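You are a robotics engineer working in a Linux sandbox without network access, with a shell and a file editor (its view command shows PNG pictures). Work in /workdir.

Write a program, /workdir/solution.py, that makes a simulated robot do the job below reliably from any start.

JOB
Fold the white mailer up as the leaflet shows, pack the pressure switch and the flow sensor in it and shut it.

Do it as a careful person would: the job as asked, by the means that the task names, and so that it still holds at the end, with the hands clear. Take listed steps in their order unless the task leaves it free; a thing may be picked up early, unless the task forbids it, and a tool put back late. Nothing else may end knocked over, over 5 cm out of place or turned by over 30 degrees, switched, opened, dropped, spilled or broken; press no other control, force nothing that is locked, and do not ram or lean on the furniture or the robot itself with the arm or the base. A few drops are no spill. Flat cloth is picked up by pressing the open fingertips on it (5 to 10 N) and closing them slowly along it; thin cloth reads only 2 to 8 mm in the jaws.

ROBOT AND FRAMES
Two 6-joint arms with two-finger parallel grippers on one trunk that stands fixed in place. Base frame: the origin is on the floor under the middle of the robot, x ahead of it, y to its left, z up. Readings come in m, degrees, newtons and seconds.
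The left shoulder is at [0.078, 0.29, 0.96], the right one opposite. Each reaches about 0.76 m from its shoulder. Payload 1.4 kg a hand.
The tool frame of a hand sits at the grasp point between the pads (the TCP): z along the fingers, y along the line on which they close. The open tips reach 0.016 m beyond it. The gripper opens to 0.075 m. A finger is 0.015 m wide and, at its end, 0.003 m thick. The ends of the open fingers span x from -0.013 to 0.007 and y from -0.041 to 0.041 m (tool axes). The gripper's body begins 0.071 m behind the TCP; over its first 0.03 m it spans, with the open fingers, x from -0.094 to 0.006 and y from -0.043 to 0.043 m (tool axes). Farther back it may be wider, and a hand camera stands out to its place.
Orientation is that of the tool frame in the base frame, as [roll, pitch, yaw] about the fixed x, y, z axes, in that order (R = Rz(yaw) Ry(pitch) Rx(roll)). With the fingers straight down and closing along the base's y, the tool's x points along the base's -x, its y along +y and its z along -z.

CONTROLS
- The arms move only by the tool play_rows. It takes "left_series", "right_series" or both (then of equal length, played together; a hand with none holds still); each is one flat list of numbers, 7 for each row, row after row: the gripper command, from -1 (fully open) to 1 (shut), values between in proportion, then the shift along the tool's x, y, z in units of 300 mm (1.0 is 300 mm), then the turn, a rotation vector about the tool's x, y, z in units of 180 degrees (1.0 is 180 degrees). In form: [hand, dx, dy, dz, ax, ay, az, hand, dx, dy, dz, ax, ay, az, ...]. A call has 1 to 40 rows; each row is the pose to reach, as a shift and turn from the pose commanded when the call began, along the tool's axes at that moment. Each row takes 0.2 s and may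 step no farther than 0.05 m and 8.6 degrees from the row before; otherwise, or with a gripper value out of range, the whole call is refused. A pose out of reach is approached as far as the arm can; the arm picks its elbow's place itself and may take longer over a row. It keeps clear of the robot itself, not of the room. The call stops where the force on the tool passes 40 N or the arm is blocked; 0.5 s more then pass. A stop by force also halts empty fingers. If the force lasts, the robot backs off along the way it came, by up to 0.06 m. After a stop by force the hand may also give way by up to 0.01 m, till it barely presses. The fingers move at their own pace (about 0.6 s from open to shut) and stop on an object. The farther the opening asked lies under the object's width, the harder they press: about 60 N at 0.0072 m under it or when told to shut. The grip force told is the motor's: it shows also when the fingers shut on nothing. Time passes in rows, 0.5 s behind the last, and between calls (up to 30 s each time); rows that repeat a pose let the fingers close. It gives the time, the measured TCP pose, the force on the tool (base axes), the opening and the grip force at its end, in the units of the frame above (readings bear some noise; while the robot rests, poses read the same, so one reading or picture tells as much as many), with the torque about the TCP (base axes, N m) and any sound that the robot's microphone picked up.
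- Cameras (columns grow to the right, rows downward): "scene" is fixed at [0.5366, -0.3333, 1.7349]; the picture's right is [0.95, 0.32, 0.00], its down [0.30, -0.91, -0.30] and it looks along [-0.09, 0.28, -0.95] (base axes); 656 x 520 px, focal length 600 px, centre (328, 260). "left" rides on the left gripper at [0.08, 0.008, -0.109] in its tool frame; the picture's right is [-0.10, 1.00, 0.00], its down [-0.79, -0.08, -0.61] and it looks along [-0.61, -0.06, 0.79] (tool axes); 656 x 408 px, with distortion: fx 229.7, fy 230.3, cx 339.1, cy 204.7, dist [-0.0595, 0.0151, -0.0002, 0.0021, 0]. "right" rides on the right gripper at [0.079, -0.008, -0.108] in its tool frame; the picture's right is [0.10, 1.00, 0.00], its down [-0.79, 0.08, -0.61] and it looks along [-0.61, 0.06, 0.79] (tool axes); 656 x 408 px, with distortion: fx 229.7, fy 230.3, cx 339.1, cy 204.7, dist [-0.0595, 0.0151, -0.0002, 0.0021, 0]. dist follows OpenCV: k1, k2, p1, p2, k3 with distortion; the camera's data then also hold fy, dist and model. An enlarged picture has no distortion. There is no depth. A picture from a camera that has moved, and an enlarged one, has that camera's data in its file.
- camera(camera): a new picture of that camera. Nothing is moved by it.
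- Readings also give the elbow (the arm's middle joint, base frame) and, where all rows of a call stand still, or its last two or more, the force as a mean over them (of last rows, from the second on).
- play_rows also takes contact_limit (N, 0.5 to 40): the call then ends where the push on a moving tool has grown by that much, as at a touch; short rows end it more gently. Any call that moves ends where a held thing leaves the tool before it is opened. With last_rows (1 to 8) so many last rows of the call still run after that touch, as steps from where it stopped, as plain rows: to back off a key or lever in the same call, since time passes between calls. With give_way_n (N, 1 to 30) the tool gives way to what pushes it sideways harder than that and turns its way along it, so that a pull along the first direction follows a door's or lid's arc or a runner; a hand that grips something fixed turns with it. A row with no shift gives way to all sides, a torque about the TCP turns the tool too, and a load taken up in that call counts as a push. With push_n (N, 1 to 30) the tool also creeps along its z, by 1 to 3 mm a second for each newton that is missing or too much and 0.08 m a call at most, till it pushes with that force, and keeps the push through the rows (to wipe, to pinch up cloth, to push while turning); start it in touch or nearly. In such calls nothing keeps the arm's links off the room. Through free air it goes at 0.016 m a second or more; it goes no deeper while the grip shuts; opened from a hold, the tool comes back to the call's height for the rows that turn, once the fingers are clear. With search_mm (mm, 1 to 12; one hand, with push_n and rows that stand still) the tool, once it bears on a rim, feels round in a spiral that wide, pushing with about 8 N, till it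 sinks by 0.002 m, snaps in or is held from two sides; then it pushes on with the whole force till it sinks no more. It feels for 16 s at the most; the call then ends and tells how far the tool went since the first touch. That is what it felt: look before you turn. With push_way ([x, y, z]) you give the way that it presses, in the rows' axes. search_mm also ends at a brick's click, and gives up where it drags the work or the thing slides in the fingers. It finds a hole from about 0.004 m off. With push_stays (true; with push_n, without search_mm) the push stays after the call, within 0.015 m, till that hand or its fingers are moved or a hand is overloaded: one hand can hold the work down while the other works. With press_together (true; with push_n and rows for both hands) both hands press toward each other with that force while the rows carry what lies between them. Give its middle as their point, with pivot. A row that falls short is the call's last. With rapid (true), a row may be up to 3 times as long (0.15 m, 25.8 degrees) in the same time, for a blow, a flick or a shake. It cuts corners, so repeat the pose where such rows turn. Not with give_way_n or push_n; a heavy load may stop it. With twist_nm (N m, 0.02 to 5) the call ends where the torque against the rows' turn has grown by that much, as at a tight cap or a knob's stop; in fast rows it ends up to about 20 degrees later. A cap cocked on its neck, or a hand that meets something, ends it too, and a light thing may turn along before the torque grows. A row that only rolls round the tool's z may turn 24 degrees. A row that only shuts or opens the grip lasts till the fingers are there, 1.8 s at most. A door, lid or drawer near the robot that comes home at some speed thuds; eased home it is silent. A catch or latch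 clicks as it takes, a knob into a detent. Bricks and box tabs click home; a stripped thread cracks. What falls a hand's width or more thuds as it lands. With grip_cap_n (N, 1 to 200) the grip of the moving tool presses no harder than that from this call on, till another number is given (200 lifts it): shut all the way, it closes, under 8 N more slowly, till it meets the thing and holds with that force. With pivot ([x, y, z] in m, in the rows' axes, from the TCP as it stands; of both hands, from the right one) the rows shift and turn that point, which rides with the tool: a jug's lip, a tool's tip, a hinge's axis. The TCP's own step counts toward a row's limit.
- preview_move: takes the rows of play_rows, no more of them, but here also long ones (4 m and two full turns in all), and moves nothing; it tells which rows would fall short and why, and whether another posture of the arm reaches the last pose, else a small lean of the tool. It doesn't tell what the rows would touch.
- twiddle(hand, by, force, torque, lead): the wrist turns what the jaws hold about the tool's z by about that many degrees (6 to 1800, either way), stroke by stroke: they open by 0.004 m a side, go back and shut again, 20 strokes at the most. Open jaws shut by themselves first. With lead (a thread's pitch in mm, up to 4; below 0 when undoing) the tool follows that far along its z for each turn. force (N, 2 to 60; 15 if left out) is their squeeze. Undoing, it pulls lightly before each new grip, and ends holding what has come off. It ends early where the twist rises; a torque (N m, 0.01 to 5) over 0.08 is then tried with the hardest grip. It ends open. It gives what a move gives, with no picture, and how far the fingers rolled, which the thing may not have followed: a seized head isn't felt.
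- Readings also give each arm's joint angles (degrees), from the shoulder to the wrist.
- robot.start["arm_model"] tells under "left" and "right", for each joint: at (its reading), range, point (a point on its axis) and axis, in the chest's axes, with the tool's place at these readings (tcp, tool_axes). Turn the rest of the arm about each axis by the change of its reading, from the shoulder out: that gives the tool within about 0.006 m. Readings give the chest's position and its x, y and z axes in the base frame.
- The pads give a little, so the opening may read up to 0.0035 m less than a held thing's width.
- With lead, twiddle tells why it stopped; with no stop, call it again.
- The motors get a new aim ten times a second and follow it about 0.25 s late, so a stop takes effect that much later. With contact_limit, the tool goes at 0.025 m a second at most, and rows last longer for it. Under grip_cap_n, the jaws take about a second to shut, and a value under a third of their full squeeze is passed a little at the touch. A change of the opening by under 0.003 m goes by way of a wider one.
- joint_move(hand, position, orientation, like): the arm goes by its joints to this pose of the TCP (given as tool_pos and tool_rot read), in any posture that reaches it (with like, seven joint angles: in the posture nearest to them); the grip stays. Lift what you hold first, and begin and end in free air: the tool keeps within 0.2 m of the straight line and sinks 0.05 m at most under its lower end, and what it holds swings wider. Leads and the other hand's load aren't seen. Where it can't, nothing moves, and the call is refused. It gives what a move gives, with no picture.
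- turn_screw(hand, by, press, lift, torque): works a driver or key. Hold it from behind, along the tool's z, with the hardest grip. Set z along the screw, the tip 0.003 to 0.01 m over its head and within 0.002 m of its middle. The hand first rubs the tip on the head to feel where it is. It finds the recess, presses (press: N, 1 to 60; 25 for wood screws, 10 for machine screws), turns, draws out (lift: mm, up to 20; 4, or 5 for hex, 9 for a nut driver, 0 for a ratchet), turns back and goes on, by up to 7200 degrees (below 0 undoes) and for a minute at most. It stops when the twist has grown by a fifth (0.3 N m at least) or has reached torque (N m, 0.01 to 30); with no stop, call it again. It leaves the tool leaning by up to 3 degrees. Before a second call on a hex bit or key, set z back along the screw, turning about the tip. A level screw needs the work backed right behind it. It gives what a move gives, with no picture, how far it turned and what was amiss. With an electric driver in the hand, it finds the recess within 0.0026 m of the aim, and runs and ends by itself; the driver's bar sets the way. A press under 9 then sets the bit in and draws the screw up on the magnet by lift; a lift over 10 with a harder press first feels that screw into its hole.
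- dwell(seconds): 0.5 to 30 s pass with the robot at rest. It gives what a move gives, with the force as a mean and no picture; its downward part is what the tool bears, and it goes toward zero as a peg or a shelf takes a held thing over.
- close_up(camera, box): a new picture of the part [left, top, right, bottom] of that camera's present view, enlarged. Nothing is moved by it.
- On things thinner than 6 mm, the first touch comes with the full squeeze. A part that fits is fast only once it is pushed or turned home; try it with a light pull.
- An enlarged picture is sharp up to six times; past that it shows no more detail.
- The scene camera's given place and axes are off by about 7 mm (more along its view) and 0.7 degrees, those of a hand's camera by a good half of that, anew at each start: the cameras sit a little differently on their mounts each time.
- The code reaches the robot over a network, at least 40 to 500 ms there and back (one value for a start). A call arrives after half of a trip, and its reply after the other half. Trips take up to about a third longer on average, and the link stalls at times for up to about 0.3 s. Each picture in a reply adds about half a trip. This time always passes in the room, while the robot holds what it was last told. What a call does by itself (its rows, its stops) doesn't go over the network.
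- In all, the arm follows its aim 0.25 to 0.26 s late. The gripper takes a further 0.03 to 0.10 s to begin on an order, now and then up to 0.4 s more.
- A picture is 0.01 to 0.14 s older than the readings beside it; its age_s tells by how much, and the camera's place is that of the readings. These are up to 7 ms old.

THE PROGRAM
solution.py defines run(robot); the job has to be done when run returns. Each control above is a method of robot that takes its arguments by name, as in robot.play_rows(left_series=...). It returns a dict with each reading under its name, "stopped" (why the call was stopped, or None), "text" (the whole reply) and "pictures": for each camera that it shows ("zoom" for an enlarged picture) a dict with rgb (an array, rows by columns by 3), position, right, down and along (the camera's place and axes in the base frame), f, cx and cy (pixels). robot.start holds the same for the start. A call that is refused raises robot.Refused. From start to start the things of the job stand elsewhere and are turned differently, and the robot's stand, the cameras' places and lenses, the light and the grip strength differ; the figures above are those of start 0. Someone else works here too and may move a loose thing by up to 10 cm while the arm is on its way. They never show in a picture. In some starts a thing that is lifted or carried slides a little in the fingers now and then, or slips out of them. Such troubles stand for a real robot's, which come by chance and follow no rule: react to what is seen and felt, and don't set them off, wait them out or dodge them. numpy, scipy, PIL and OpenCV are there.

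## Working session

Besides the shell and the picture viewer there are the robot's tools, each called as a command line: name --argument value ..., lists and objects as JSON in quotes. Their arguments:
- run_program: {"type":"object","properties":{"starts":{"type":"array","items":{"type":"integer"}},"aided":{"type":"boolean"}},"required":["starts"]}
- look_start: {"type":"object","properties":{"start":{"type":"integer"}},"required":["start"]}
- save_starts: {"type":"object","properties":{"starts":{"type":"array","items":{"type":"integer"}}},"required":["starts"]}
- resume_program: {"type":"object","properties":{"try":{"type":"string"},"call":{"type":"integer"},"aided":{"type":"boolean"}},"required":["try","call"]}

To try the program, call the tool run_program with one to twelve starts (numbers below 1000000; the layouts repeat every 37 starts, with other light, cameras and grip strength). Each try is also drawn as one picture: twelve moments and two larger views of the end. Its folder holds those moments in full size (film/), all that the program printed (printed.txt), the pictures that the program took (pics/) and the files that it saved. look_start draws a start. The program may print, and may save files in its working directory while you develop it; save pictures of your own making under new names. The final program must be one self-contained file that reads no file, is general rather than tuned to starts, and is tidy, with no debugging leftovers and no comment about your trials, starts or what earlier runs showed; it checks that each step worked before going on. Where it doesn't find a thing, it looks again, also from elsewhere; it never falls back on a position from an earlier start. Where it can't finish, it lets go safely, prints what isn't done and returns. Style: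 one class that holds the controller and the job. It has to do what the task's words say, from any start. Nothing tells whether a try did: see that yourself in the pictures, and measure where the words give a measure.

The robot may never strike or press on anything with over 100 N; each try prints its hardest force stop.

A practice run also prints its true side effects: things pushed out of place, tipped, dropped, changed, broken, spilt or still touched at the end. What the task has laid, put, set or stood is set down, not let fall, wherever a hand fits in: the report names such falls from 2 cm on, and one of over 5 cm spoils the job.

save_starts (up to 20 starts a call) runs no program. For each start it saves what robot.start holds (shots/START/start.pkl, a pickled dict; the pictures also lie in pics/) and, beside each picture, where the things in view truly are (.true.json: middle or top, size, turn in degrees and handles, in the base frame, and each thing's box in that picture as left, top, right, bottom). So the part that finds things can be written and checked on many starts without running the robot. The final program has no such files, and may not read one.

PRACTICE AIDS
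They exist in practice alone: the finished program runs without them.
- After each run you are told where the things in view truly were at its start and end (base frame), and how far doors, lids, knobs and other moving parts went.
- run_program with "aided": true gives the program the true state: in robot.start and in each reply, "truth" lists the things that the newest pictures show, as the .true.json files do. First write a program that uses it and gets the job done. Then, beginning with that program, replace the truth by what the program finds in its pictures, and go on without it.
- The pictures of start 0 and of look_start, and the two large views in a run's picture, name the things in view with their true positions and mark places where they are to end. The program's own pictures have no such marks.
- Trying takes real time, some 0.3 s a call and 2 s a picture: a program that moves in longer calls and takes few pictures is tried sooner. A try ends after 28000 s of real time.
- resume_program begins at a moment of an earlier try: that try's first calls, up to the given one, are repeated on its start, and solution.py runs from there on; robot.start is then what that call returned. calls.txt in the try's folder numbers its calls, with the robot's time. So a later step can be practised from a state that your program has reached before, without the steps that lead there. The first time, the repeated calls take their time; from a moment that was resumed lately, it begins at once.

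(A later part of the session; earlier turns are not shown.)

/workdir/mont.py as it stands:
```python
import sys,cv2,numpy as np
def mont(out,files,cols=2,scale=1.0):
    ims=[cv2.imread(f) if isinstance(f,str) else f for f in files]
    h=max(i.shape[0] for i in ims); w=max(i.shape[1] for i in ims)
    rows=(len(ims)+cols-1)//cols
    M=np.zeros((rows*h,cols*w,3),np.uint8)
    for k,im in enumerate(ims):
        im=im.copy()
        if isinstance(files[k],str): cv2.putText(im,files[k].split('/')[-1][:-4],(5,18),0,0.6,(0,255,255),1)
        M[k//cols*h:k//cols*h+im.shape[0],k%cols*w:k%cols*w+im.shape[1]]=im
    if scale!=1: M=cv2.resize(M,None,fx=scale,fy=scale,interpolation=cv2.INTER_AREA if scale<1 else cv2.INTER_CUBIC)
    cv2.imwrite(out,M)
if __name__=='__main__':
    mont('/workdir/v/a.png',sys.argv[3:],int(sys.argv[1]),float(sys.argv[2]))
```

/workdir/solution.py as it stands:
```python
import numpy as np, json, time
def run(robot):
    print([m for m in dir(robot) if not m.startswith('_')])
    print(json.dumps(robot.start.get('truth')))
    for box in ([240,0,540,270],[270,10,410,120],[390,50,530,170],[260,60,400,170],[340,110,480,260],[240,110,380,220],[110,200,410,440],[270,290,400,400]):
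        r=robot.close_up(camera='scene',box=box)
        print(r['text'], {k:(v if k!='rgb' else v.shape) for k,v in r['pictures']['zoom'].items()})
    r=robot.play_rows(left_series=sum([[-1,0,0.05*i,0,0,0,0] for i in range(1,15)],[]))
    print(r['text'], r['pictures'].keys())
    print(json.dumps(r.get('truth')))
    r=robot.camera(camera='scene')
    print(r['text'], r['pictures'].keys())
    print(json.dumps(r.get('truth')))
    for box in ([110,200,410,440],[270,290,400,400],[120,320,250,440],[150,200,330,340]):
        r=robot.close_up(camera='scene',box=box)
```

View /workdir/v/b.png

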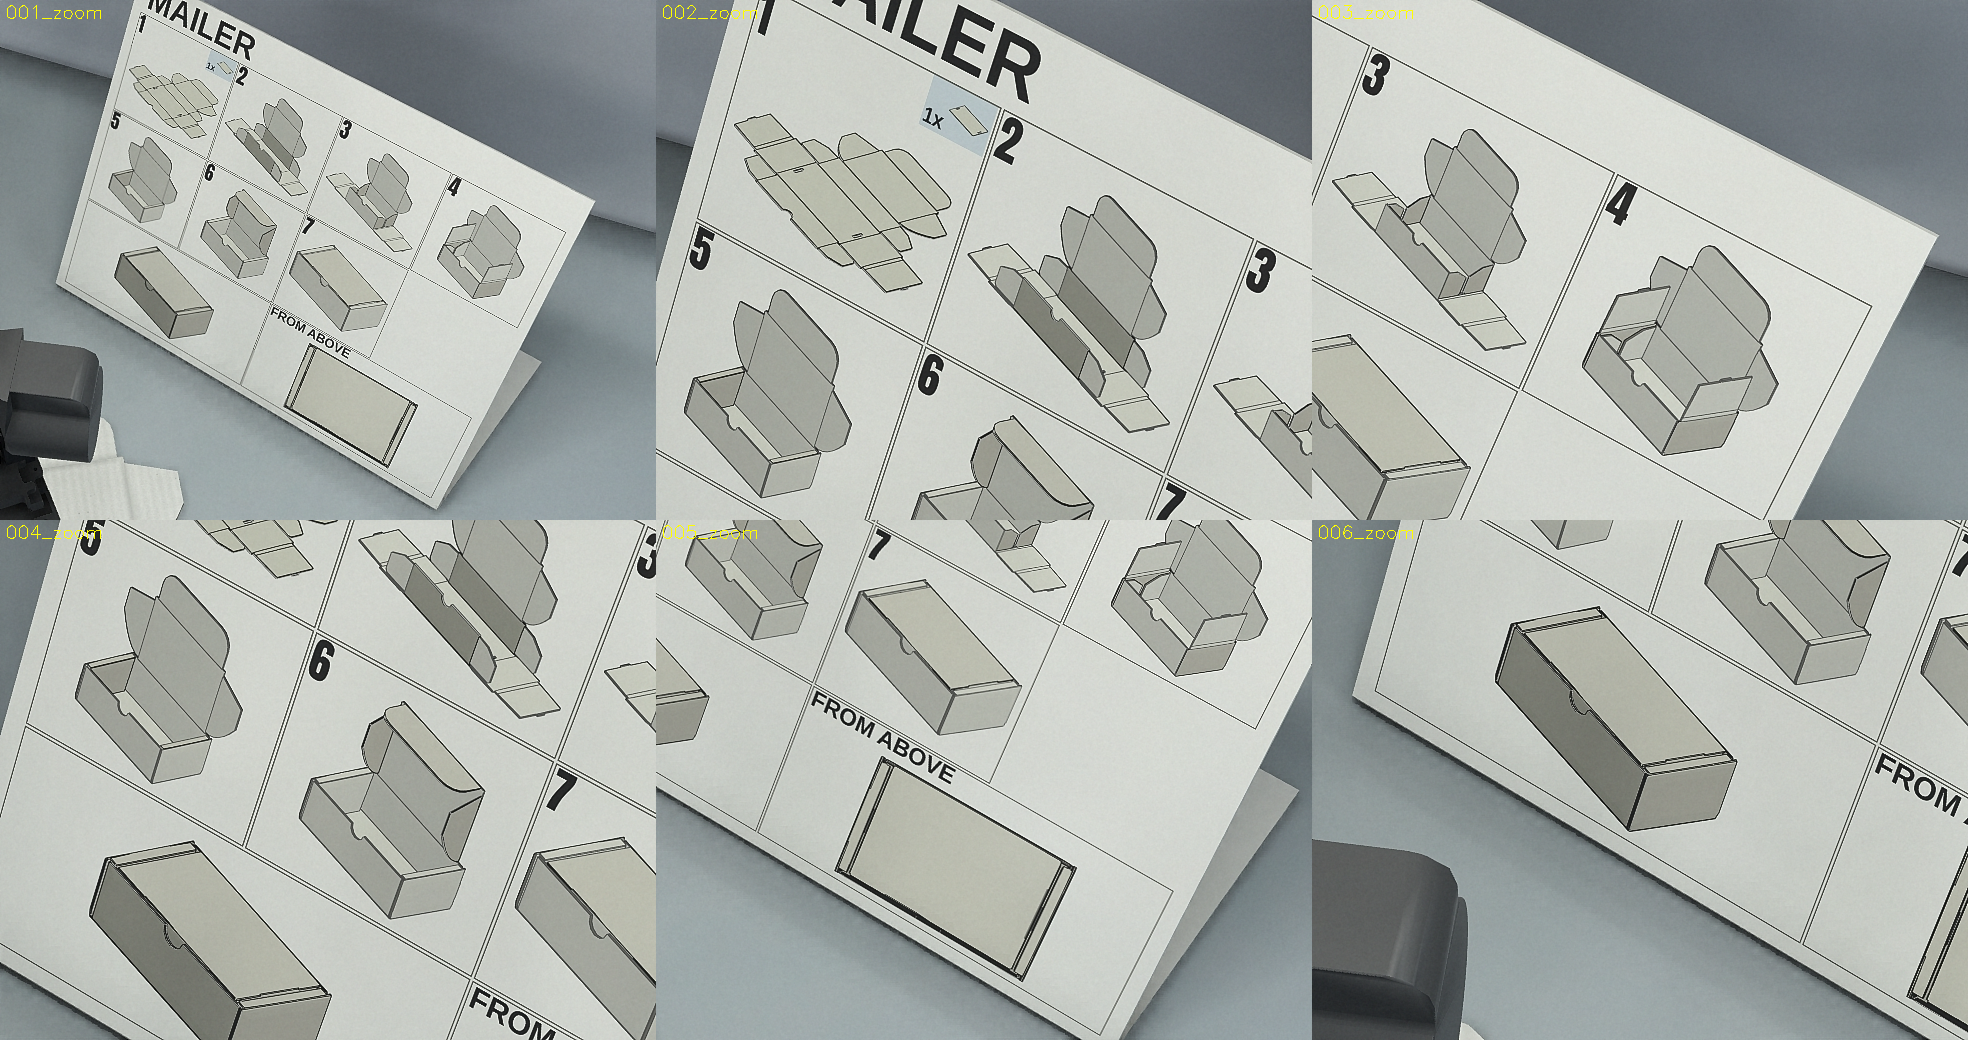

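View /workdir/v/a.png

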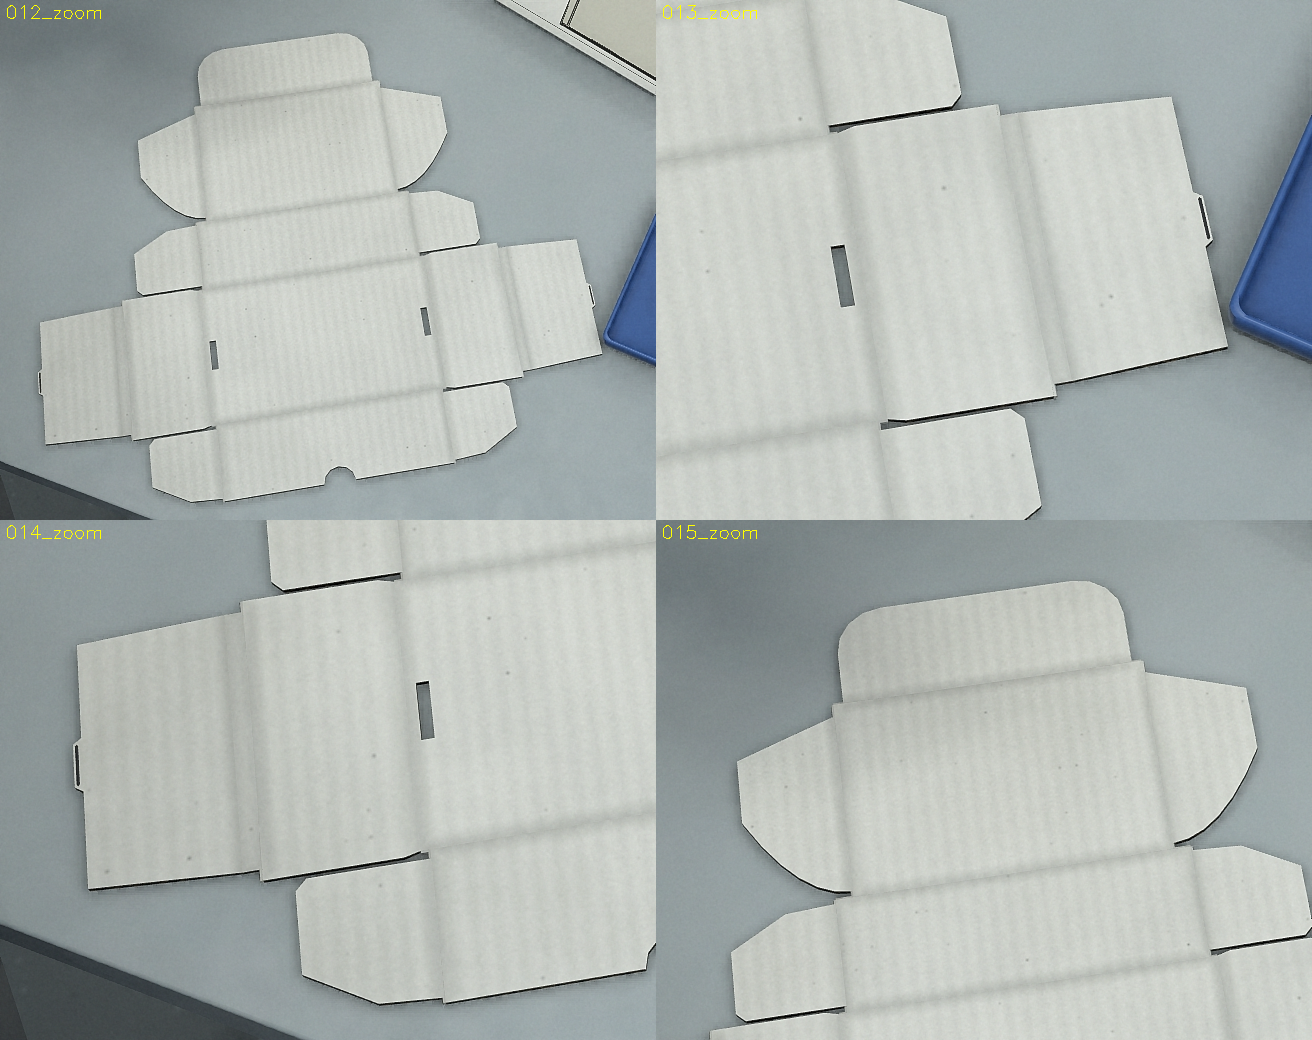

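View /workdir/runs/003_start34/film.png

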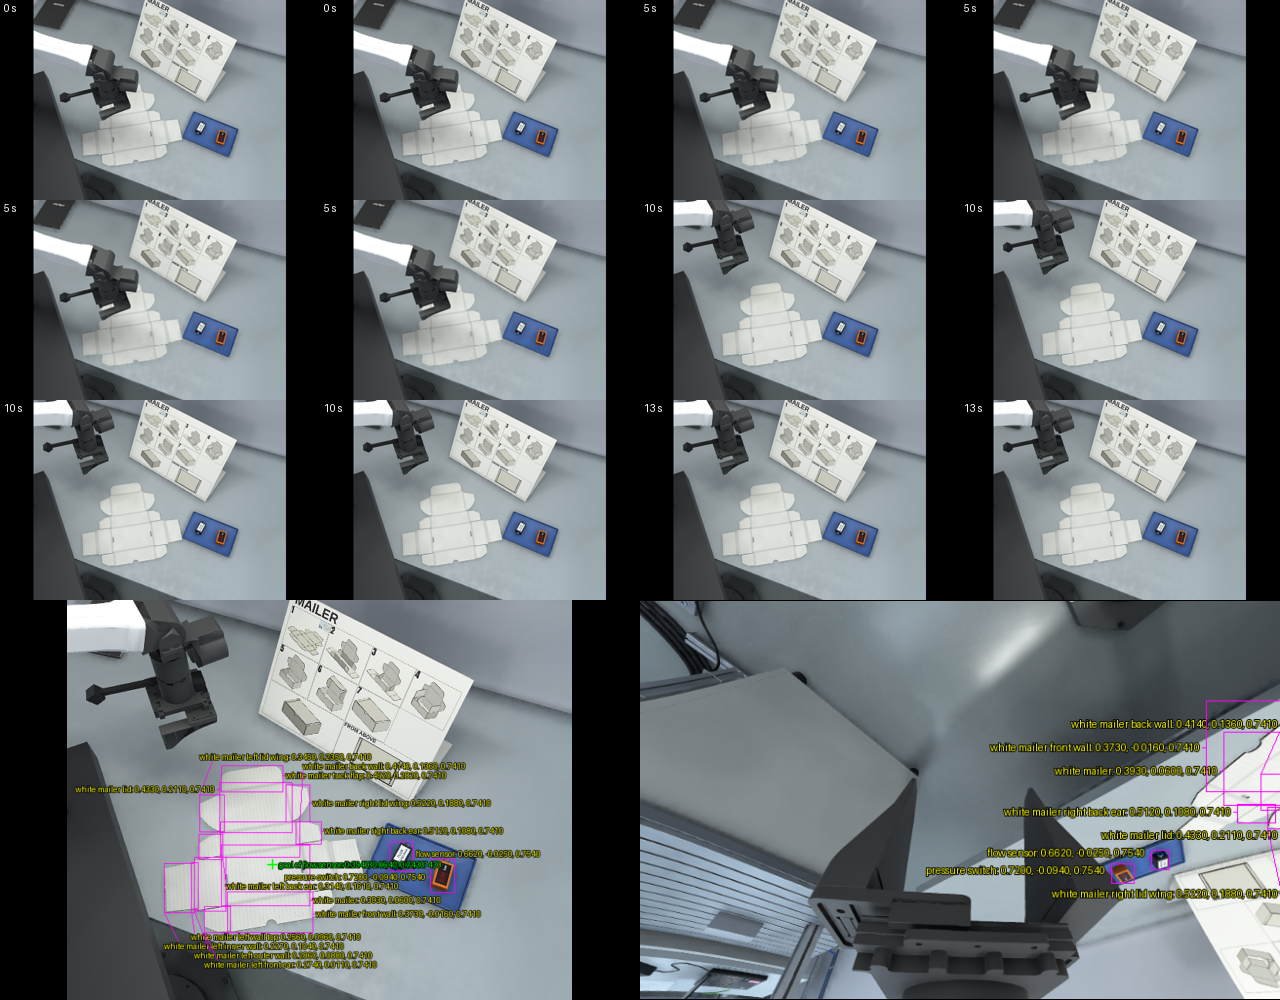

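```bash
cd /workdir && cat > geo0.py <<'EOF'
import json,numpy as np,collections
acc=collections.defaultdict(list)
for s in range(37):
    th={}
    for c in ['scene','left','right']:
        for t in json.load(open(f'shots/{s}/pics/000_{c}.true.json'))['things']: th.setdefault(t['name'],t)
    m=th['white mailer']; c=np.array(m['centre'])
    if 'white mailer tuck flap' not in th or 'white mailer front wall' not in th: continue
    d=np.array(th['white mailer tuck flap']['centre'])-th['white mailer front wall']['centre']; d/=np.linalg.norm(d)
    R=np.array([[d[1],-d[0],0],d,[0,0,1]])
    for k,t in th.items():
        if 'pivot' in t:
            acc[k].append(np.r_[R@(t['pivot']-c),R@(t['centre']-c),R@(t.get('handles',[c])[0]-c)])
for k in sorted(acc): print(k[13:].ljust(20),len(acc[k]),np.round(np.mean(acc[k],0)*1000,1))
EOF
python3 geo0.py
cat > rect.py <<'EOF'
import json,numpy as np,cv2
P='runs/003_start34/pics/012_zoom'
c=json.load(open(P+'.json')); im=cv2.imread(P+'.png')
print(c)
yaw=np.radians(-15); S=4
u,v=np.meshgrid(np.arange(-220*S,220*S)/S,np.arange(270*S,-130*S,-1)/S)
X=np.stack([.393+(u*np.cos(yaw)-v*np.sin(yaw))/1e3,.06+(u*np.sin(yaw)+v*np.cos(yaw))/1e3,0*u+.743],-1)-c['position']
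z=X@c['along']; x=X@c['right']/z*c['f']+c['cx']-.5; y=X@c['down']/z*c['f']+c['cy']-.5
o=cv2.remap(im,x.astype('f4'),y.astype('f4'),cv2.INTER_CUBIC)
cv2.imwrite('v/a.png',o)
EOF
python3 rect.py
```

```text
back wall            12 [-0.  51.6  0.   0.  79.4  0.   0.   0.   0. ]
front wall           13 [  0.  -51.4   0.   -0.2 -78.6   0.    0.    0.    0. ]
left back ear        13 [ -80.    79.8    0.  -102.5   77.7    0.  -119.5   73.8    0. ]
left front ear       8 [ -79.9  -79.8    0.  -102.4  -77.6    0.  -119.5  -73.7    0. ]
left inner wall      9 [-145.2    0.     0.  -172.    -0.     0.  -191.3    0.3    0. ]
left lid wing        13 [ -72.2  154.9    0.   -92.   157.     0.  -110.2  167.5    0. ]
left outer wall      13 [-8.35e+01  1.00e-01  0.00e+00 -1.11e+02 -1.00e-01  0.00e+00  0.00e+00
  0.00e+00  0.00e+00]
left wall top        12 [-138.4   -0.     0.  -141.8    0.     0.     0.     0.     0. ]
lid                  13 [-1.000e-01  1.067e+02  0.000e+00 -3.000e-01  1.565e+02  0.000e+00
  0.000e+00  0.000e+00  0.000e+00]
right back ear       12 [ 79.9  80.    0.  102.2  77.6   0.  119.4  74.    0. ]
right front ear      1 [ 79.9 -80.2   0.  102.1 -77.6   0.  118.6 -73.6   0. ]
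right inner wall     1 [ 1.444e+02  2.000e-01  0.000e+00  1.716e+02 -5.000e-01  0.000e+00
  1.912e+02 -1.000e-01  0.000e+00]
right lid wing       9 [ 71.9 154.9   0.   91.9 156.9   0.  110.  167.6   0. ]
right outer wall     9 [ 83.1   0.    0.  110.8   0.    0.    0.    0.    0. ]
right wall top       4 [138.4   0.3   0.  141.5   0.3   0.    0.    0.    0. ]
tuck flap            13 [-1.000e-01  2.061e+02  0.000e+00 -2.000e-01  2.301e+02  0.000e+00
 -1.000e-01  2.463e+02  0.000e+00]
{'position': [0.3107, -0.3462, 1.7908], 'right': [0.9073, -0.4206, 0.0], 'down': [-0.3719, -0.8021, -0.4672], 'along': [0.1965, 0.4239, -0.8841], 'f': 1547.7, 'cx': 475.3, 'cy': 130.0, 'age_s': 0.071}
```

View /workdir/v/a.png

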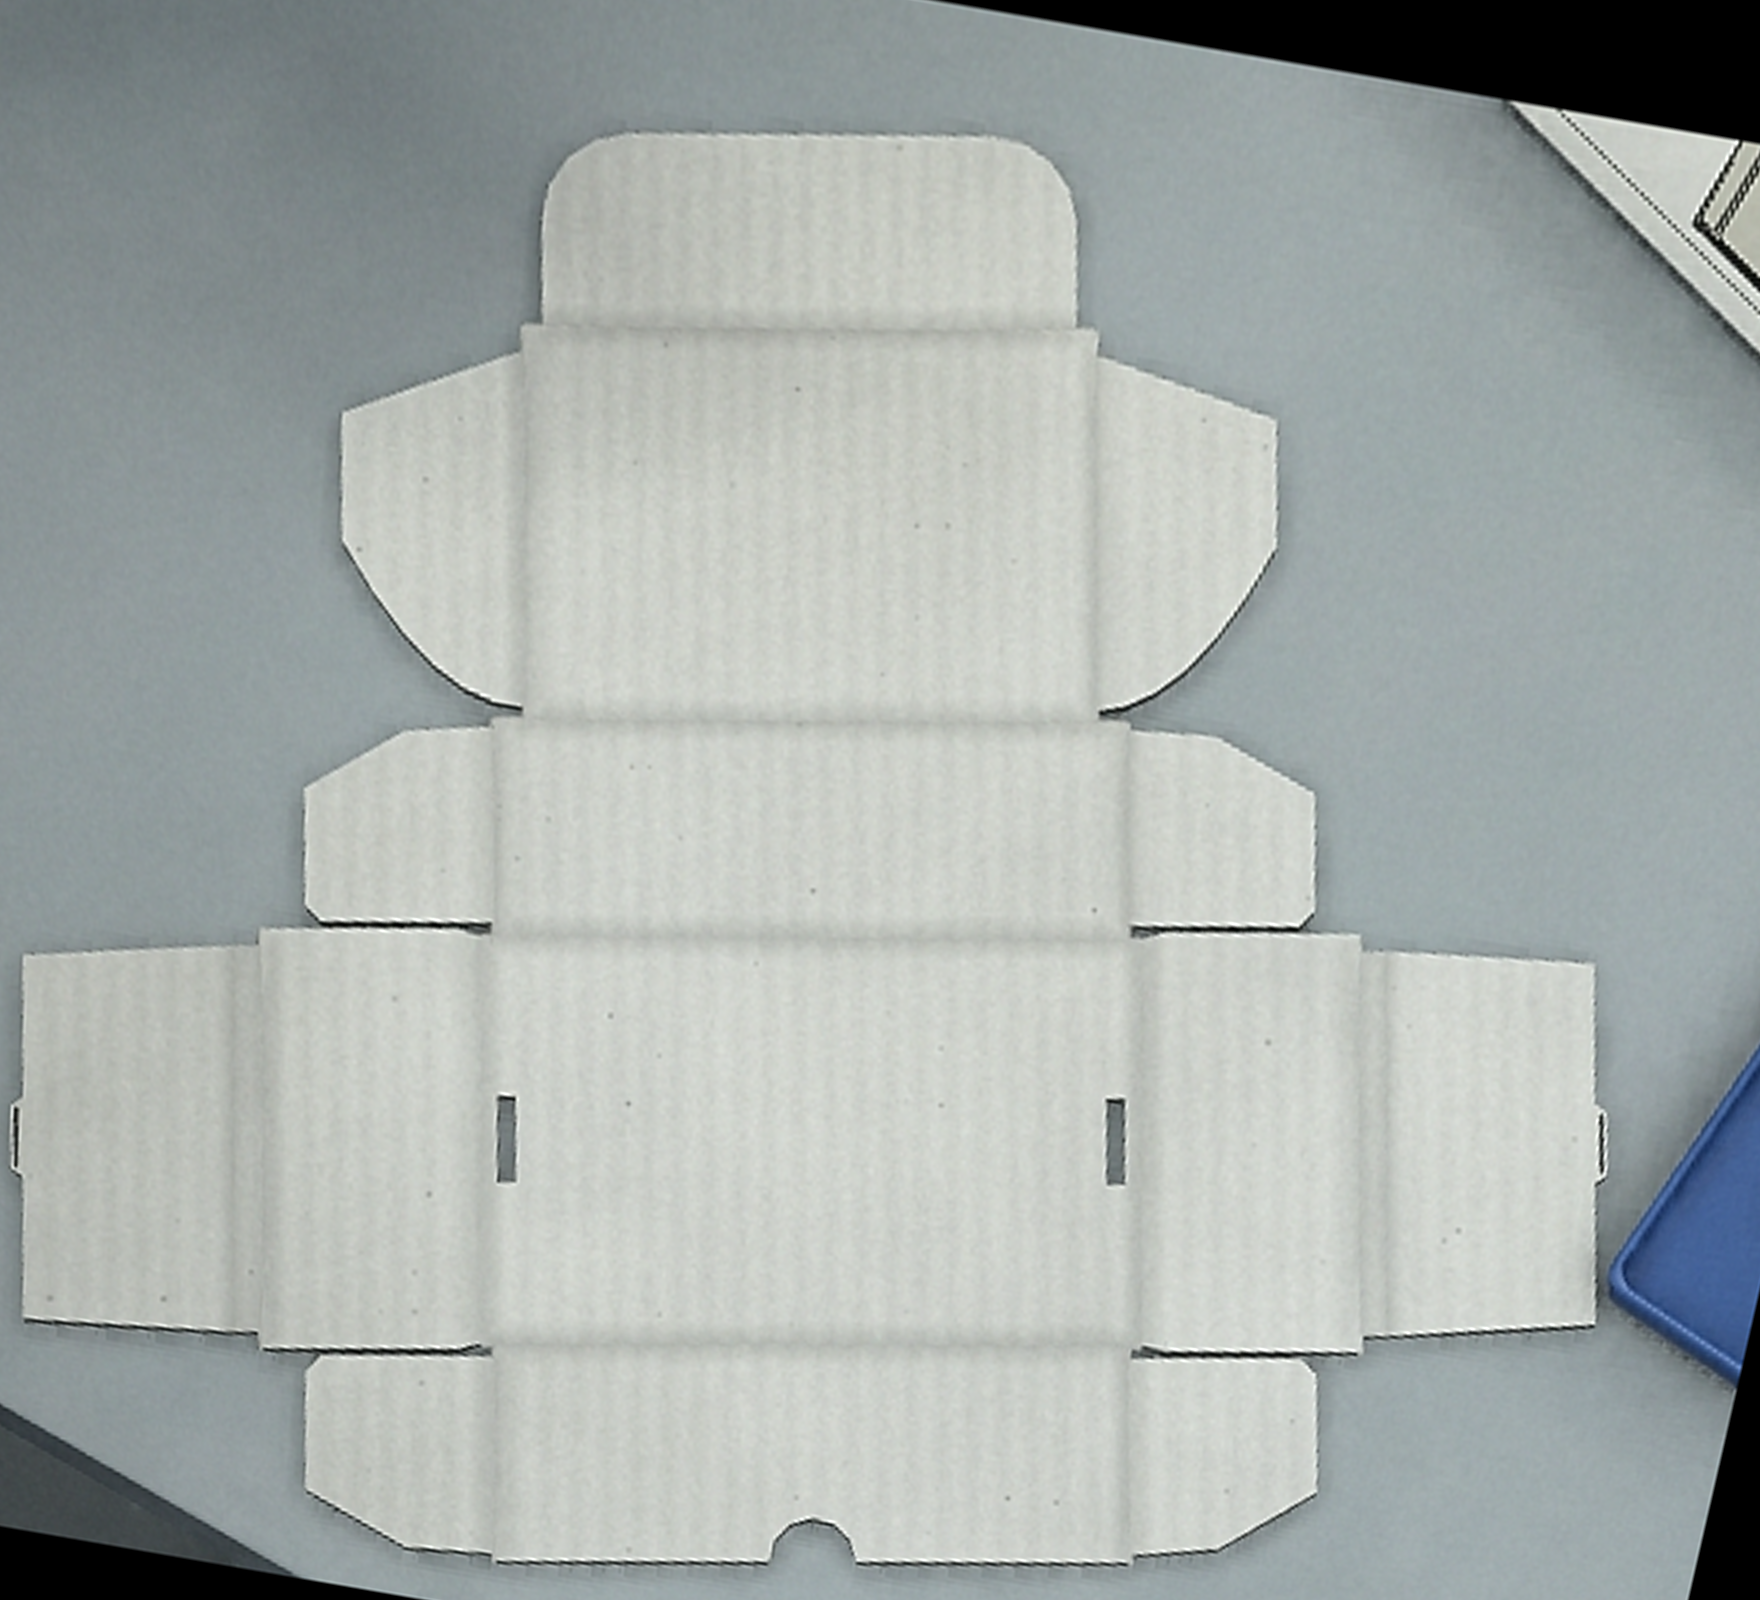

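```bash
cd /workdir && mkdir -p exp && cat > exp/lib0.py <<'EOF'
import numpy as np, pickle, time, cv2
from scipy.spatial.transform import Rotation as Rot
def pose(p,R):
    T=np.eye(4); T[:3,:3]=R; T[:3,3]=p; return T
def rot(axis,deg):
    a=np.array({'x':(1,0,0),'y':(0,1,0),'z':(0,0,1)}.get(axis) if isinstance(axis,str) else axis,float)
    return Rot.from_rotvec(a/np.linalg.norm(a)*np.radians(deg)).as_matrix()
DOWN=np.diag([-1.,1,-1])
inv=np.linalg.inv
def rv(R): return Rot.from_matrix(R).as_rotvec()
def blend(A,B,s):
    return pose(A[:3,3]*(1-s)+B[:3,3]*s, A[:3,:3]@Rot.from_rotvec(rv(A[:3,:3].T@B[:3,:3])*s).as_matrix())
class Kin:
    def __init__(s,m,chest):
        k=[0,1,3,4,5,6]
        s.at=np.array(m['at'])[k]; s.range=np.array(m['range'])[k]
        s.pt=np.array(m['point'])[k]+chest; s.ax=np.array(m['axis'])[k]; s.ax/=np.linalg.norm(s.ax,axis=1)[:,None]
        s.T=pose(np.array(m['tcp'])+chest,Rot.from_matrix(np.array(m['tool_axes']).T).as_matrix())
    def chain(s,q):
        T=np.eye(4); pts=[]; axs=[]; Ts=[]
        Rs=Rot.from_rotvec(s.ax*np.radians(np.asarray(q)-s.at)[:,None]).as_matrix()
        for i in range(6):
            pts.append(T[:3,:3]@s.pt[i]+T[:3,3]); axs.append(T[:3,:3]@s.ax[i])
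            T=T@pose(s.pt[i]-Rs[i]@s.pt[i],Rs[i]); Ts.append(T)
        s.links=Ts
        return T@s.T,np.array(pts),np.array(axs)
    def fk(s,q): return s.chain(q)[0]
    def ik(s,G,q):
        q=np.array(q,float)
        for _ in range(40):
            T,p,a=s.chain(q)
            e=np.r_[G[:3,3]-T[:3,3],0.2*rv(G[:3,:3]@T[:3,:3].T)]
            if np.linalg.norm(e)<1e-6: break
            J=np.vstack([np.cross(a,T[:3,3]-p).T,0.2*a.T])
            d=np.degrees(np.linalg.solve(J.T@J+1e-5*np.eye(6),J.T@e))
            q=np.clip(q+d*min(1,25/np.abs(d).max()),s.range[:,0],s.range[:,1])
        return q,np.linalg.norm(e)
class Bot:
    def __init__(s,robot,cmd=None,grip=None):
        s.r=robot; s.last=robot.start; s.log=[]; s.n=0
        s.cmd=cmd or {h:s.meas(h) for h in ('left','right')}
        s.grip=grip or {h:0.075 for h in s.cmd}
        if 'arm_model' in robot.start:
            s.kin={h:Kin(robot.start['arm_model'][h],np.array([0,0,.96])) for h in s.cmd}
        s.log.append(dict(kind='start',n=0,reply={k:v for k,v in robot.start.items() if k!='pictures'}))
    def meas(s,h):
        return pose(s.last[h+'_tool_pos'],Rot.from_euler('xyz',s.last[h+'_tool_rot'],degrees=True).as_matrix())
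    def q(s,h): return np.array(s.last[h+'_joint angles'])[[0,1,3,4,5,6]]
    def note(s,kind,r,tag=None):
        s.n+=1
        if 'left_tool_pos' in r: s.last=r
        s.log.append(dict(kind=kind,n=s.n,tag=tag,cmd={h:s.cmd[h].copy() for h in s.cmd},grip=dict(s.grip),reply={k:v for k,v in r.items() if k!='pictures'},last={k:v for k,v in s.last.items() if k not in('pictures','truth')}))
        if r.get('stopped'): print('STOPPED',s.n,r['stopped'])
    def save(s): pickle.dump(s.log,open('log.pkl','wb'))
    def play(s,rows,tag=None,**kw):
        n=max(len(v) for v in rows.values())
        rows={h:v+[v[-1]]*(n-len(v)) for h,v in rows.items()}
        for i in range(0,n,40):
            a={}
            for h,v in rows.items():
                ser=[]
                for T,g in v[i:i+40]:
                    D=inv(s.cmd[h])@T
                    ser+=[float(np.clip(1-2*g/0.075,-1,1))]+list(D[:3,3]/0.3)+list(rv(D[:3,:3])/np.pi)
                a[h+'_series']=[float(x) for x in ser]
            r=s.r.play_rows(**a,**kw)
            for h,v in rows.items(): s.cmd[h],s.grip[h]=v[i:i+40][-1]
            s.note('rows',r,tag)
            if r['stopped']: break
        return r
    def path(s,h,goals,step=0.03,turn=8,grip=None):
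        out=[]; A=s.cmd[h]; g=s.grip[h] if grip is None else grip
        for B in goals if isinstance(goals,list) else [goals]:
            if isinstance(B,tuple): B,g=B
            n=int(max(1,np.ceil(np.linalg.norm(B[:3,3]-A[:3,3])/step),np.ceil(np.degrees(np.linalg.norm(rv(A[:3,:3].T@B[:3,:3])))/turn)))
            out+=[(blend(A,B,(i+1)/n),g) for i in range(n)]; A=B
        return out
    def go(s,h,goals,step=0.03,turn=8,grip=None,**kw):
        return s.play({h:s.path(h,goals,step,turn,grip)},**kw)
    def jump(s,h,T):
        r=s.r.joint_move(hand=h,position=[float(x) for x in T[:3,3]],orientation=[float(x) for x in Rot.from_matrix(T[:3,:3]).as_euler('xyz',degrees=True)])
        s.cmd[h]=T.copy(); s.note('joint',r); return r
    def cam(s,c,tag=None):
        r=s.r.camera(camera=c); s.note('cam_'+c,r,tag); s.truth=r.get('truth'); return r['pictures'][c]
    def zoom(s,c,box,tag=None):
        r=s.r.close_up(camera=c,box=[int(x) for x in box]); s.note('zoom_'+c,r,tag); s.truth=r.get('truth'); return r['pictures']['zoom']
def project(c,X):
    X=np.asarray(X)-c['position']; z=X@c['along']
    return np.stack([X@c['right']/z*c['f']+c['cx'],X@c['down']/z*c.get('fy',c['f'])+c['cy']],-1)
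np.set_printoptions(precision=1,suppress=True,linewidth=200)
EOF
cat > exp/e1.py <<'EOF'
def run(robot):
    b=Bot(robot); sc=robot.start['pictures']['scene']; t0=time.time()
    import os; print(os.getcwd())
    try:
        p=np.array([0.42,-0.42,1.0])
        d=p-sc['position']; az=np.degrees(np.arctan2(d[1],d[0])); print(az)
        for yaw,g in ((az-90,0),(az-45,0),(az,0),(az,0.03),(az-180,0.03),(az-180,0),(az-135,0.03)):
            r=b.go('right',pose(p,rot('z',yaw)@DOWN),grip=g)
            r=b.go('right',pose(p,rot('z',yaw)@DOWN),grip=g)
            print(r['text'][r['text'].find('right_tool_pos'):]); print(time.time()-t0)
            c=project(sc,p+[0,0,0.07]); b.zoom('scene',[c[0]-180,max(0,c[1]-140),c[0]+180,c[1]+140])
            c=project(sc,p+[0,0,0.015]); b.zoom('scene',[c[0]-70,c[1]-55,c[0]+70,c[1]+55]); print(time.time()-t0)
    finally: b.save()
EOF
cat exp/lib0.py exp/e1.py > solution.py
```

```text
(no output)
```

run_program --starts '[28]' --aided true

```text
start 28: the program ran to its end; ended at 21 s after 28 calls; force stops 0; side effects: none; picture: runs/004_start28/film.png
truly, at the start (base frame, m): white mailer middle [0.266, 0.04, 0.741], turned -63.0 degrees; pressure switch middle [0.55, -0.091, 0.754], turned -85.0 degrees; white mailer inside top [0.269, 0.042, 0.743], turned -63.0 degrees; flow sensor middle [0.64, -0.091, 0.754], turned -95.0 degrees; white mailer right inner wall middle [0.344, -0.113, 0.741], turned to -0.0 degrees (shut 90.0, open 0.0); white mailer right wall top middle [0.33, -0.086, 0.741], turned to -0.0 degrees (shut 90.0, open 0.0); white mailer right outer wall middle [0.316, -0.058, 0.741], turned to -0.0 degrees (shut 90.0, open 0.0); white mailer right front ear middle [0.243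, -0.086, 0.741], turned to -0.0 degrees (shut 90.0, open 0.0); white mailer right back ear middle [0.381, -0.015, 0.741], turned to 0.0 degrees (shut 90.0, open 0.0); white mailer left outer wall middle [0.215, 0.139, 0.741], turned to -0.0 degrees (shut 90.0, open 0.0); white mailer back wall middle [0.336, 0.076, 0.741], turned to -0.0 degrees (shut 90.0, open 0.0); white mailer left back ear middle [0.288, 0.167, 0.741], turned to 0.0 degrees (shut 90.0, open 0.0); white mailer left wall top middle [0.201, 0.167, 0.741], turned to -0.0 degrees (shut 90.0, open 0.0); white mailer front wall middle [0.196, 0.005, 0.741], turned to 0.0 degrees (shut 90.0, open 0.0); white mailer left front ear middle [0.15, 0.096, 0.741], turned to -0.0 degrees (shut 90.0, open 0.0); white mailer left inner wall middle [0.188, 0.193, 0.741], turned to -0.0 degrees (shut 90.0, open 0.0)
truly, at the end (base frame, m): white mailer middle [0.266, 0.04, 0.741], turned -63.0 degrees; pressure switch middle [0.55, -0.091, 0.754], turned -85.0 degrees; white mailer inside top [0.269, 0.042, 0.743], turned -63.0 degrees; flow sensor middle [0.64, -0.091, 0.754], turned -95.0 degrees; white mailer left outer wall middle [0.215, 0.139, 0.741], turned to -0.0 degrees (shut 90.0, open 0.0); white mailer back wall middle [0.336, 0.076, 0.741], turned to -0.0 degrees (shut 90.0, open 0.0); white mailer left back ear middle [0.288, 0.167, 0.741], turned to 0.0 degrees (shut 90.0, open 0.0); white mailer left wall top middle [0.201, 0.167, 0.741], turned to -0.0 degrees (shut 90.0, open 0.0); white mailer front wall middle [0.196, 0.005, 0.741], turned to 0.0 degrees (shut 90.0, open 0.0); white mailer left front ear middle [0.15, 0.096, 0.741], turned to -0.0 degrees (shut 90.0, open 0.0); white mailer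 left inner wall middle [0.188, 0.193, 0.741], turned to -0.0 degrees (shut 90.0, open 0.0); white mailer left lid wing middle [0.364, 0.194, 0.741], turned to 0.0 degrees (shut 90.0, open 0.0); white mailer lid middle [0.405, 0.112, 0.741], turned to -0.0 degrees (shut 90.0, open 0.0); white mailer right back ear middle [0.381, -0.015, 0.741], turned to 0.0 degrees (shut 90.0, open 0.0); white mailer right outer wall middle [0.316, -0.058, 0.741], turned to -0.0 degrees (shut 90.0, open 0.0); white mailer right front ear middle [0.243, -0.086, 0.741], turned to -0.0 degrees (shut 90.0, open 0.0)
truly, parts that move: white mailer right inner wall turns from 90 (shut) to 0 (open) degrees: -0 at the start, -0 to -0 on the way, -0 at the end; white mailer right wall top turns from 90 (shut) to 0 (open) degrees: -0 at the start, -0 to -0 on the way, -0 at the end; white mailer right outer wall turns from 90 (shut) to 0 (open) degrees: -0 at the start, -0 to -0 on the way, -0 at the end; white mailer right front ear turns from 90 (shut) to 0 (open) degrees: -0 at the start, -0 to -0 on the way, -0 at the end; white mailer right back ear turns from 90 (shut) to 0 (open) degrees: 0 at the start, 0 to 0 on the way, 0 at the end; white mailer left outer wall turns from 90 (shut) to 0 (open) degrees: -0 at the start, -0 to -0 on the way, -0 at the end; white mailer back wall turns from 90 (shut) to 0 (open) degrees: -0 at the start, -0 to -0 on the way, -0 at the end; white mailer left back ear turns from 90 (shut) to 0 (open) degrees: 0 at the start, 0 to 0 on the way, 0 at the end
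ning: 0.0
right_grip_force: 39.4
right_joint angles: [-9.8, 17.4, 0.0, 80.9, 81.8, 90.1, -112.7]
right_elbow: [0.158, -0.317, 1.2121]
right joints allow a turn about the tool's z of: [100.0, 0.0]
chest position: [-0.0001, -0.0001, 0.9601]
chest axes: [[1.0, 0.0, 0.0], [0.0, 1.0, 0.0], [0.0, 0.0, 1.0]]
12.498257637023926
14.50529956817627
right_tool_pos: [0.4136, -0.4026, 0.9952]
right_tool_rot: [180.0, -0.1, -76.9]
right_ft_force: [2.6, -0.1, 1.3]
right_mean force: [2.53, -0.04, 1.13]
right_wrist_torque: [-0.05, 0.03, -0.03]
right_opening: 0.03
right_grip_force: 0.1
right_joint angles: [-9.9, 17.0, 0.0, 81.5, 81.4, 90.0, -113.0]
right_elbow: [0.156, -0.3169, 1.212]
right joints allow a turn about the tool's z of: [100.0, 0.0]
chest position: [-0.0001, -0.0001, 0.9601]
chest axes: [[1.0, 0.0, 0.0], [0.0, 1.0, 0.0], [0.0, 0.0, 1.0]]
16.212987661361694
18.454148292541504
right_tool_pos: [0.4144, -0.4029, 0.9957]
right_tool_rot: [179.8, 0.0, 103.3]
right_ft_force: [-0.6, 0.4, -1.0]
right_mean force: [0.7, -0.23, -0.1]
right_wrist_torque: [0.01, 0.03, 0.04]
right_opening: 0.03
right_grip_force: 0.1
right_joint angles: [-21.8, 27.9, 0.0, 66.2, 85.8, 89.9, 54.9]
right_elbow: [0.1929, -0.353, 1.193]
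right joints allow a turn about the tool's z of: [60.0, -30.0]
chest position: [-0.0001, -0.0001, 0.9601]
chest axes: [[1.0, 0.0, 0.0], [0.0, 1.0, 0.0], [0.0, 0.0, 1.0]]
25.943347930908203
27.931549549102783
right_tool_pos: [0.4149, -0.4035, 0.9966]
right_tool_rot: [179.7, 0.0, 103.3]
right_ft_force: [-1.8, 1.5, -1.6]
right_mean force: [-2.08, 1.02, -1.16]
right_wrist_torque: [-0.03, 0.02, -0.01]
right_opening: 0.0
right_grip_force: 40.1
right_joint angles: [-21.9, 27.9, 0.0, 65.8, 86.0, 89.9, 54.8]
right_elbow: [0.193, -0.3539, 1.1929]
right joints allow a turn about the tool's z of: [60.0, -30.0]
chest position: [-0.0001, -0.0001, 0.9601]
chest axes: [[1.0, 0.0, 0.0], [0.0, 1.0, 0.0], [0.0, 0.0, 1.0]]
29.970450162887573
32.13809680938721
right_tool_pos: [0.4142, -0.4031, 0.9951]
right_tool_rot: [179.7, 0.8, 147.7]
right_ft_force: [-1.8, 0.1, -0.6]
right_mean force: [-1.26, 0.45, -0.56]
right_wrist_torque: [0.01, -0.02, -0.02]
right_opening: 0.03
right_grip_force: 0.1
right_joint angles: [-18.0, 32.4, 0.0, 59.3, 87.5, 89.9, 14.4]
right_elbow: [0.213, -0.35, 1.1831]
right joints allow a turn about the tool's z of: [100.0, 0.0]
chest position: [-0.0001, -0.0001, 0.9601]
chest axes: [[1.0, 0.0, 0.0], [0.0, 1.0, 0.0], [0.0, 0.0, 1.0]]
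34.31363773345947
36.570168256759644
```

```bash
cd /workdir; R=$(ls -d runs/* | tail -1); ls $R $R/pics; head -50 $R/printed.txt
```

```text
runs/004_start28:
calls.txt
film
film.png
log.pkl
pics
printed.txt
solution.py

runs/004_start28/pics:
000_left.json
000_left.png
000_right.json
000_right.png
000_scene.json
000_scene.png
003_zoom.json
003_zoom.png
004_zoom.json
004_zoom.png
008_zoom.json
008_zoom.png
009_zoom.json
009_zoom.png
012_zoom.json
012_zoom.png
013_zoom.json
013_zoom.png
017_zoom.json
017_zoom.png
018_zoom.json
018_zoom.png
022_zoom.json
022_zoom.png
023_zoom.json
023_zoom.png
026_zoom.json
026_zoom.png
027_zoom.json
027_zoom.png
031_zoom.json
031_zoom.png
032_zoom.json
032_zoom.png
/workdir/runs/004_start28
104.14754966357026
right_tool_pos: [0.4139, -0.4022, 0.996]
right_tool_rot: [-179.6, 0.7, -167.4]
right_ft_force: [-2.8, 0.8, -2.0]
right_mean force: [-3.15, 0.39, -1.34]
right_wrist_torque: [-0.03, -0.02, -0.04]
right_opening: 0.0
right_grip_force: 39.1
right_joint angles: [-13.1, 31.3, 0.0, 60.7, 87.2, 90.1, -25.7]
right_elbow: [0.213, -0.336, 1.1862]
right joints allow a turn about the tool's z of: [150.0, -90.0]
chest position: [-0.0001, -0.0001, 0.9601]
chest axes: [[1.0, 0.0, 0.0], [0.0, 1.0, 0.0], [0.0, 0.0, 1.0]]
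2.9215707778930664
5.0944437980651855
right_tool_pos: [0.4136, -0.404, 0.9954]
right_tool_rot: [-179.9, 0.0, -122.3]
right_ft_force: [3.6, -1.3, -0.1]
right_mean force: [2.81, -0.61, 0.93]
right_wrist_torque: [0.0, 0.0, -0.01]
right_opening: 0.0
right_grip_force: 39.0
right_joint angles: [-10.0, 25.4, 0.0, 69.9, 84.6, 90.0, -67.7]
right_elbow: [0.191, -0.323, 1.199]
right joints allow a turn about the tool's z of: [50.0, -40.0]
chest position: [-0.0001, -0.0001, 0.9601]
chest axes: [[1.0, 0.0, 0.0], [0.0, 1.0, 0.0], [0.0, 0.0, 1.0]]
8.06598949432373
9.846410036087036
right_tool_pos: [0.4145, -0.4026, 0.9956]
right_tool_rot: [179.9, 0.0, -77.1]
right_ft_force: [2.5, 0.1, 1.1]
right_mean force: [2.15, -0.04, 1.0]
right_wrist_torque: [0.01, -0.01, 0.0]
right_opening: 0.0
right_grip_force: 39.4
right_joint angles: [-9.8, 17.4, 0.0, 80.9, 81.8, 90.1, -112.7]
right_elbow: [0.158, -0.317, 1.2121]
right joints allow a turn about the tool's z of: [100.0, 0.0]
chest position: [-0.0001, -0.0001, 0.9601]
chest axes: [[1.0, 0.0, 0.0], [0.0, 1.0, 0.0], [0.0, 0.0, 1.0]]
12.498257637023926
14.50529956817627
right_tool_pos: [0.4136, -0.4026, 0.9952]
right_tool_rot: [180.0, -0.1, -76.9]
right_ft_force: [2.6, -0.1, 1.3]
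right_mean force: [2.53, -0.04, 1.13]
right_wrist_torque: [-0.05, 0.03, -0.03]
right_opening: 0.03
```

```bash
cd /workdir; P=runs/004_start28/pics; python3 mont.py 3 1 $P/003_zoom.png $P/008_zoom.png $P/017_zoom.png $P/004_zoom.png $P/009_zoom.png $P/018_zoom.png  $P/026_zoom.png $P/027_zoom.png $P/031_zoom.png; python3 -c "
import pickle
L=pickle.load(open('runs/004_start28/log.pkl','rb'))
print(L[0]['reply']['right_tool_pos'],L[0]['reply']['right_tool_rot'])"; cat $P/003_zoom.json $P/004_zoom.json; head -8 runs/004_start28/calls.txt
```

```text
[0.3537, -0.1753, 0.953] [179.6, 0.1, -179.7]
{"position": [0.5207, -0.8195, 1.1777], "right": [0.9792, 0.2029, 0.0], "down": [0.0663, -0.3198, -0.9452], "along": [-0.1918, 0.9255, -0.3266], "f": 1263.0, "cx": 380.8, "cy": 358.4, "age_s": 0.11}{"position": [0.5207, -0.8195, 1.1777], "right": [0.9792, 0.2029, 0.0], "down": [0.0663, -0.3198, -0.9452], "along": [-0.1918, 0.9255, -0.3266], "f": 3247.7, "cx": 459.2, "cy": 119.4, "age_s": 0.113}1 2.4 s play_rows
2 3.1 s play_rows
3 3.2 s close_up
4 3.2 s close_up
5 5.0 s play_rows
6 5.8 s play_rows
7 5.8 s close_up
8 5.9 s close_up
```

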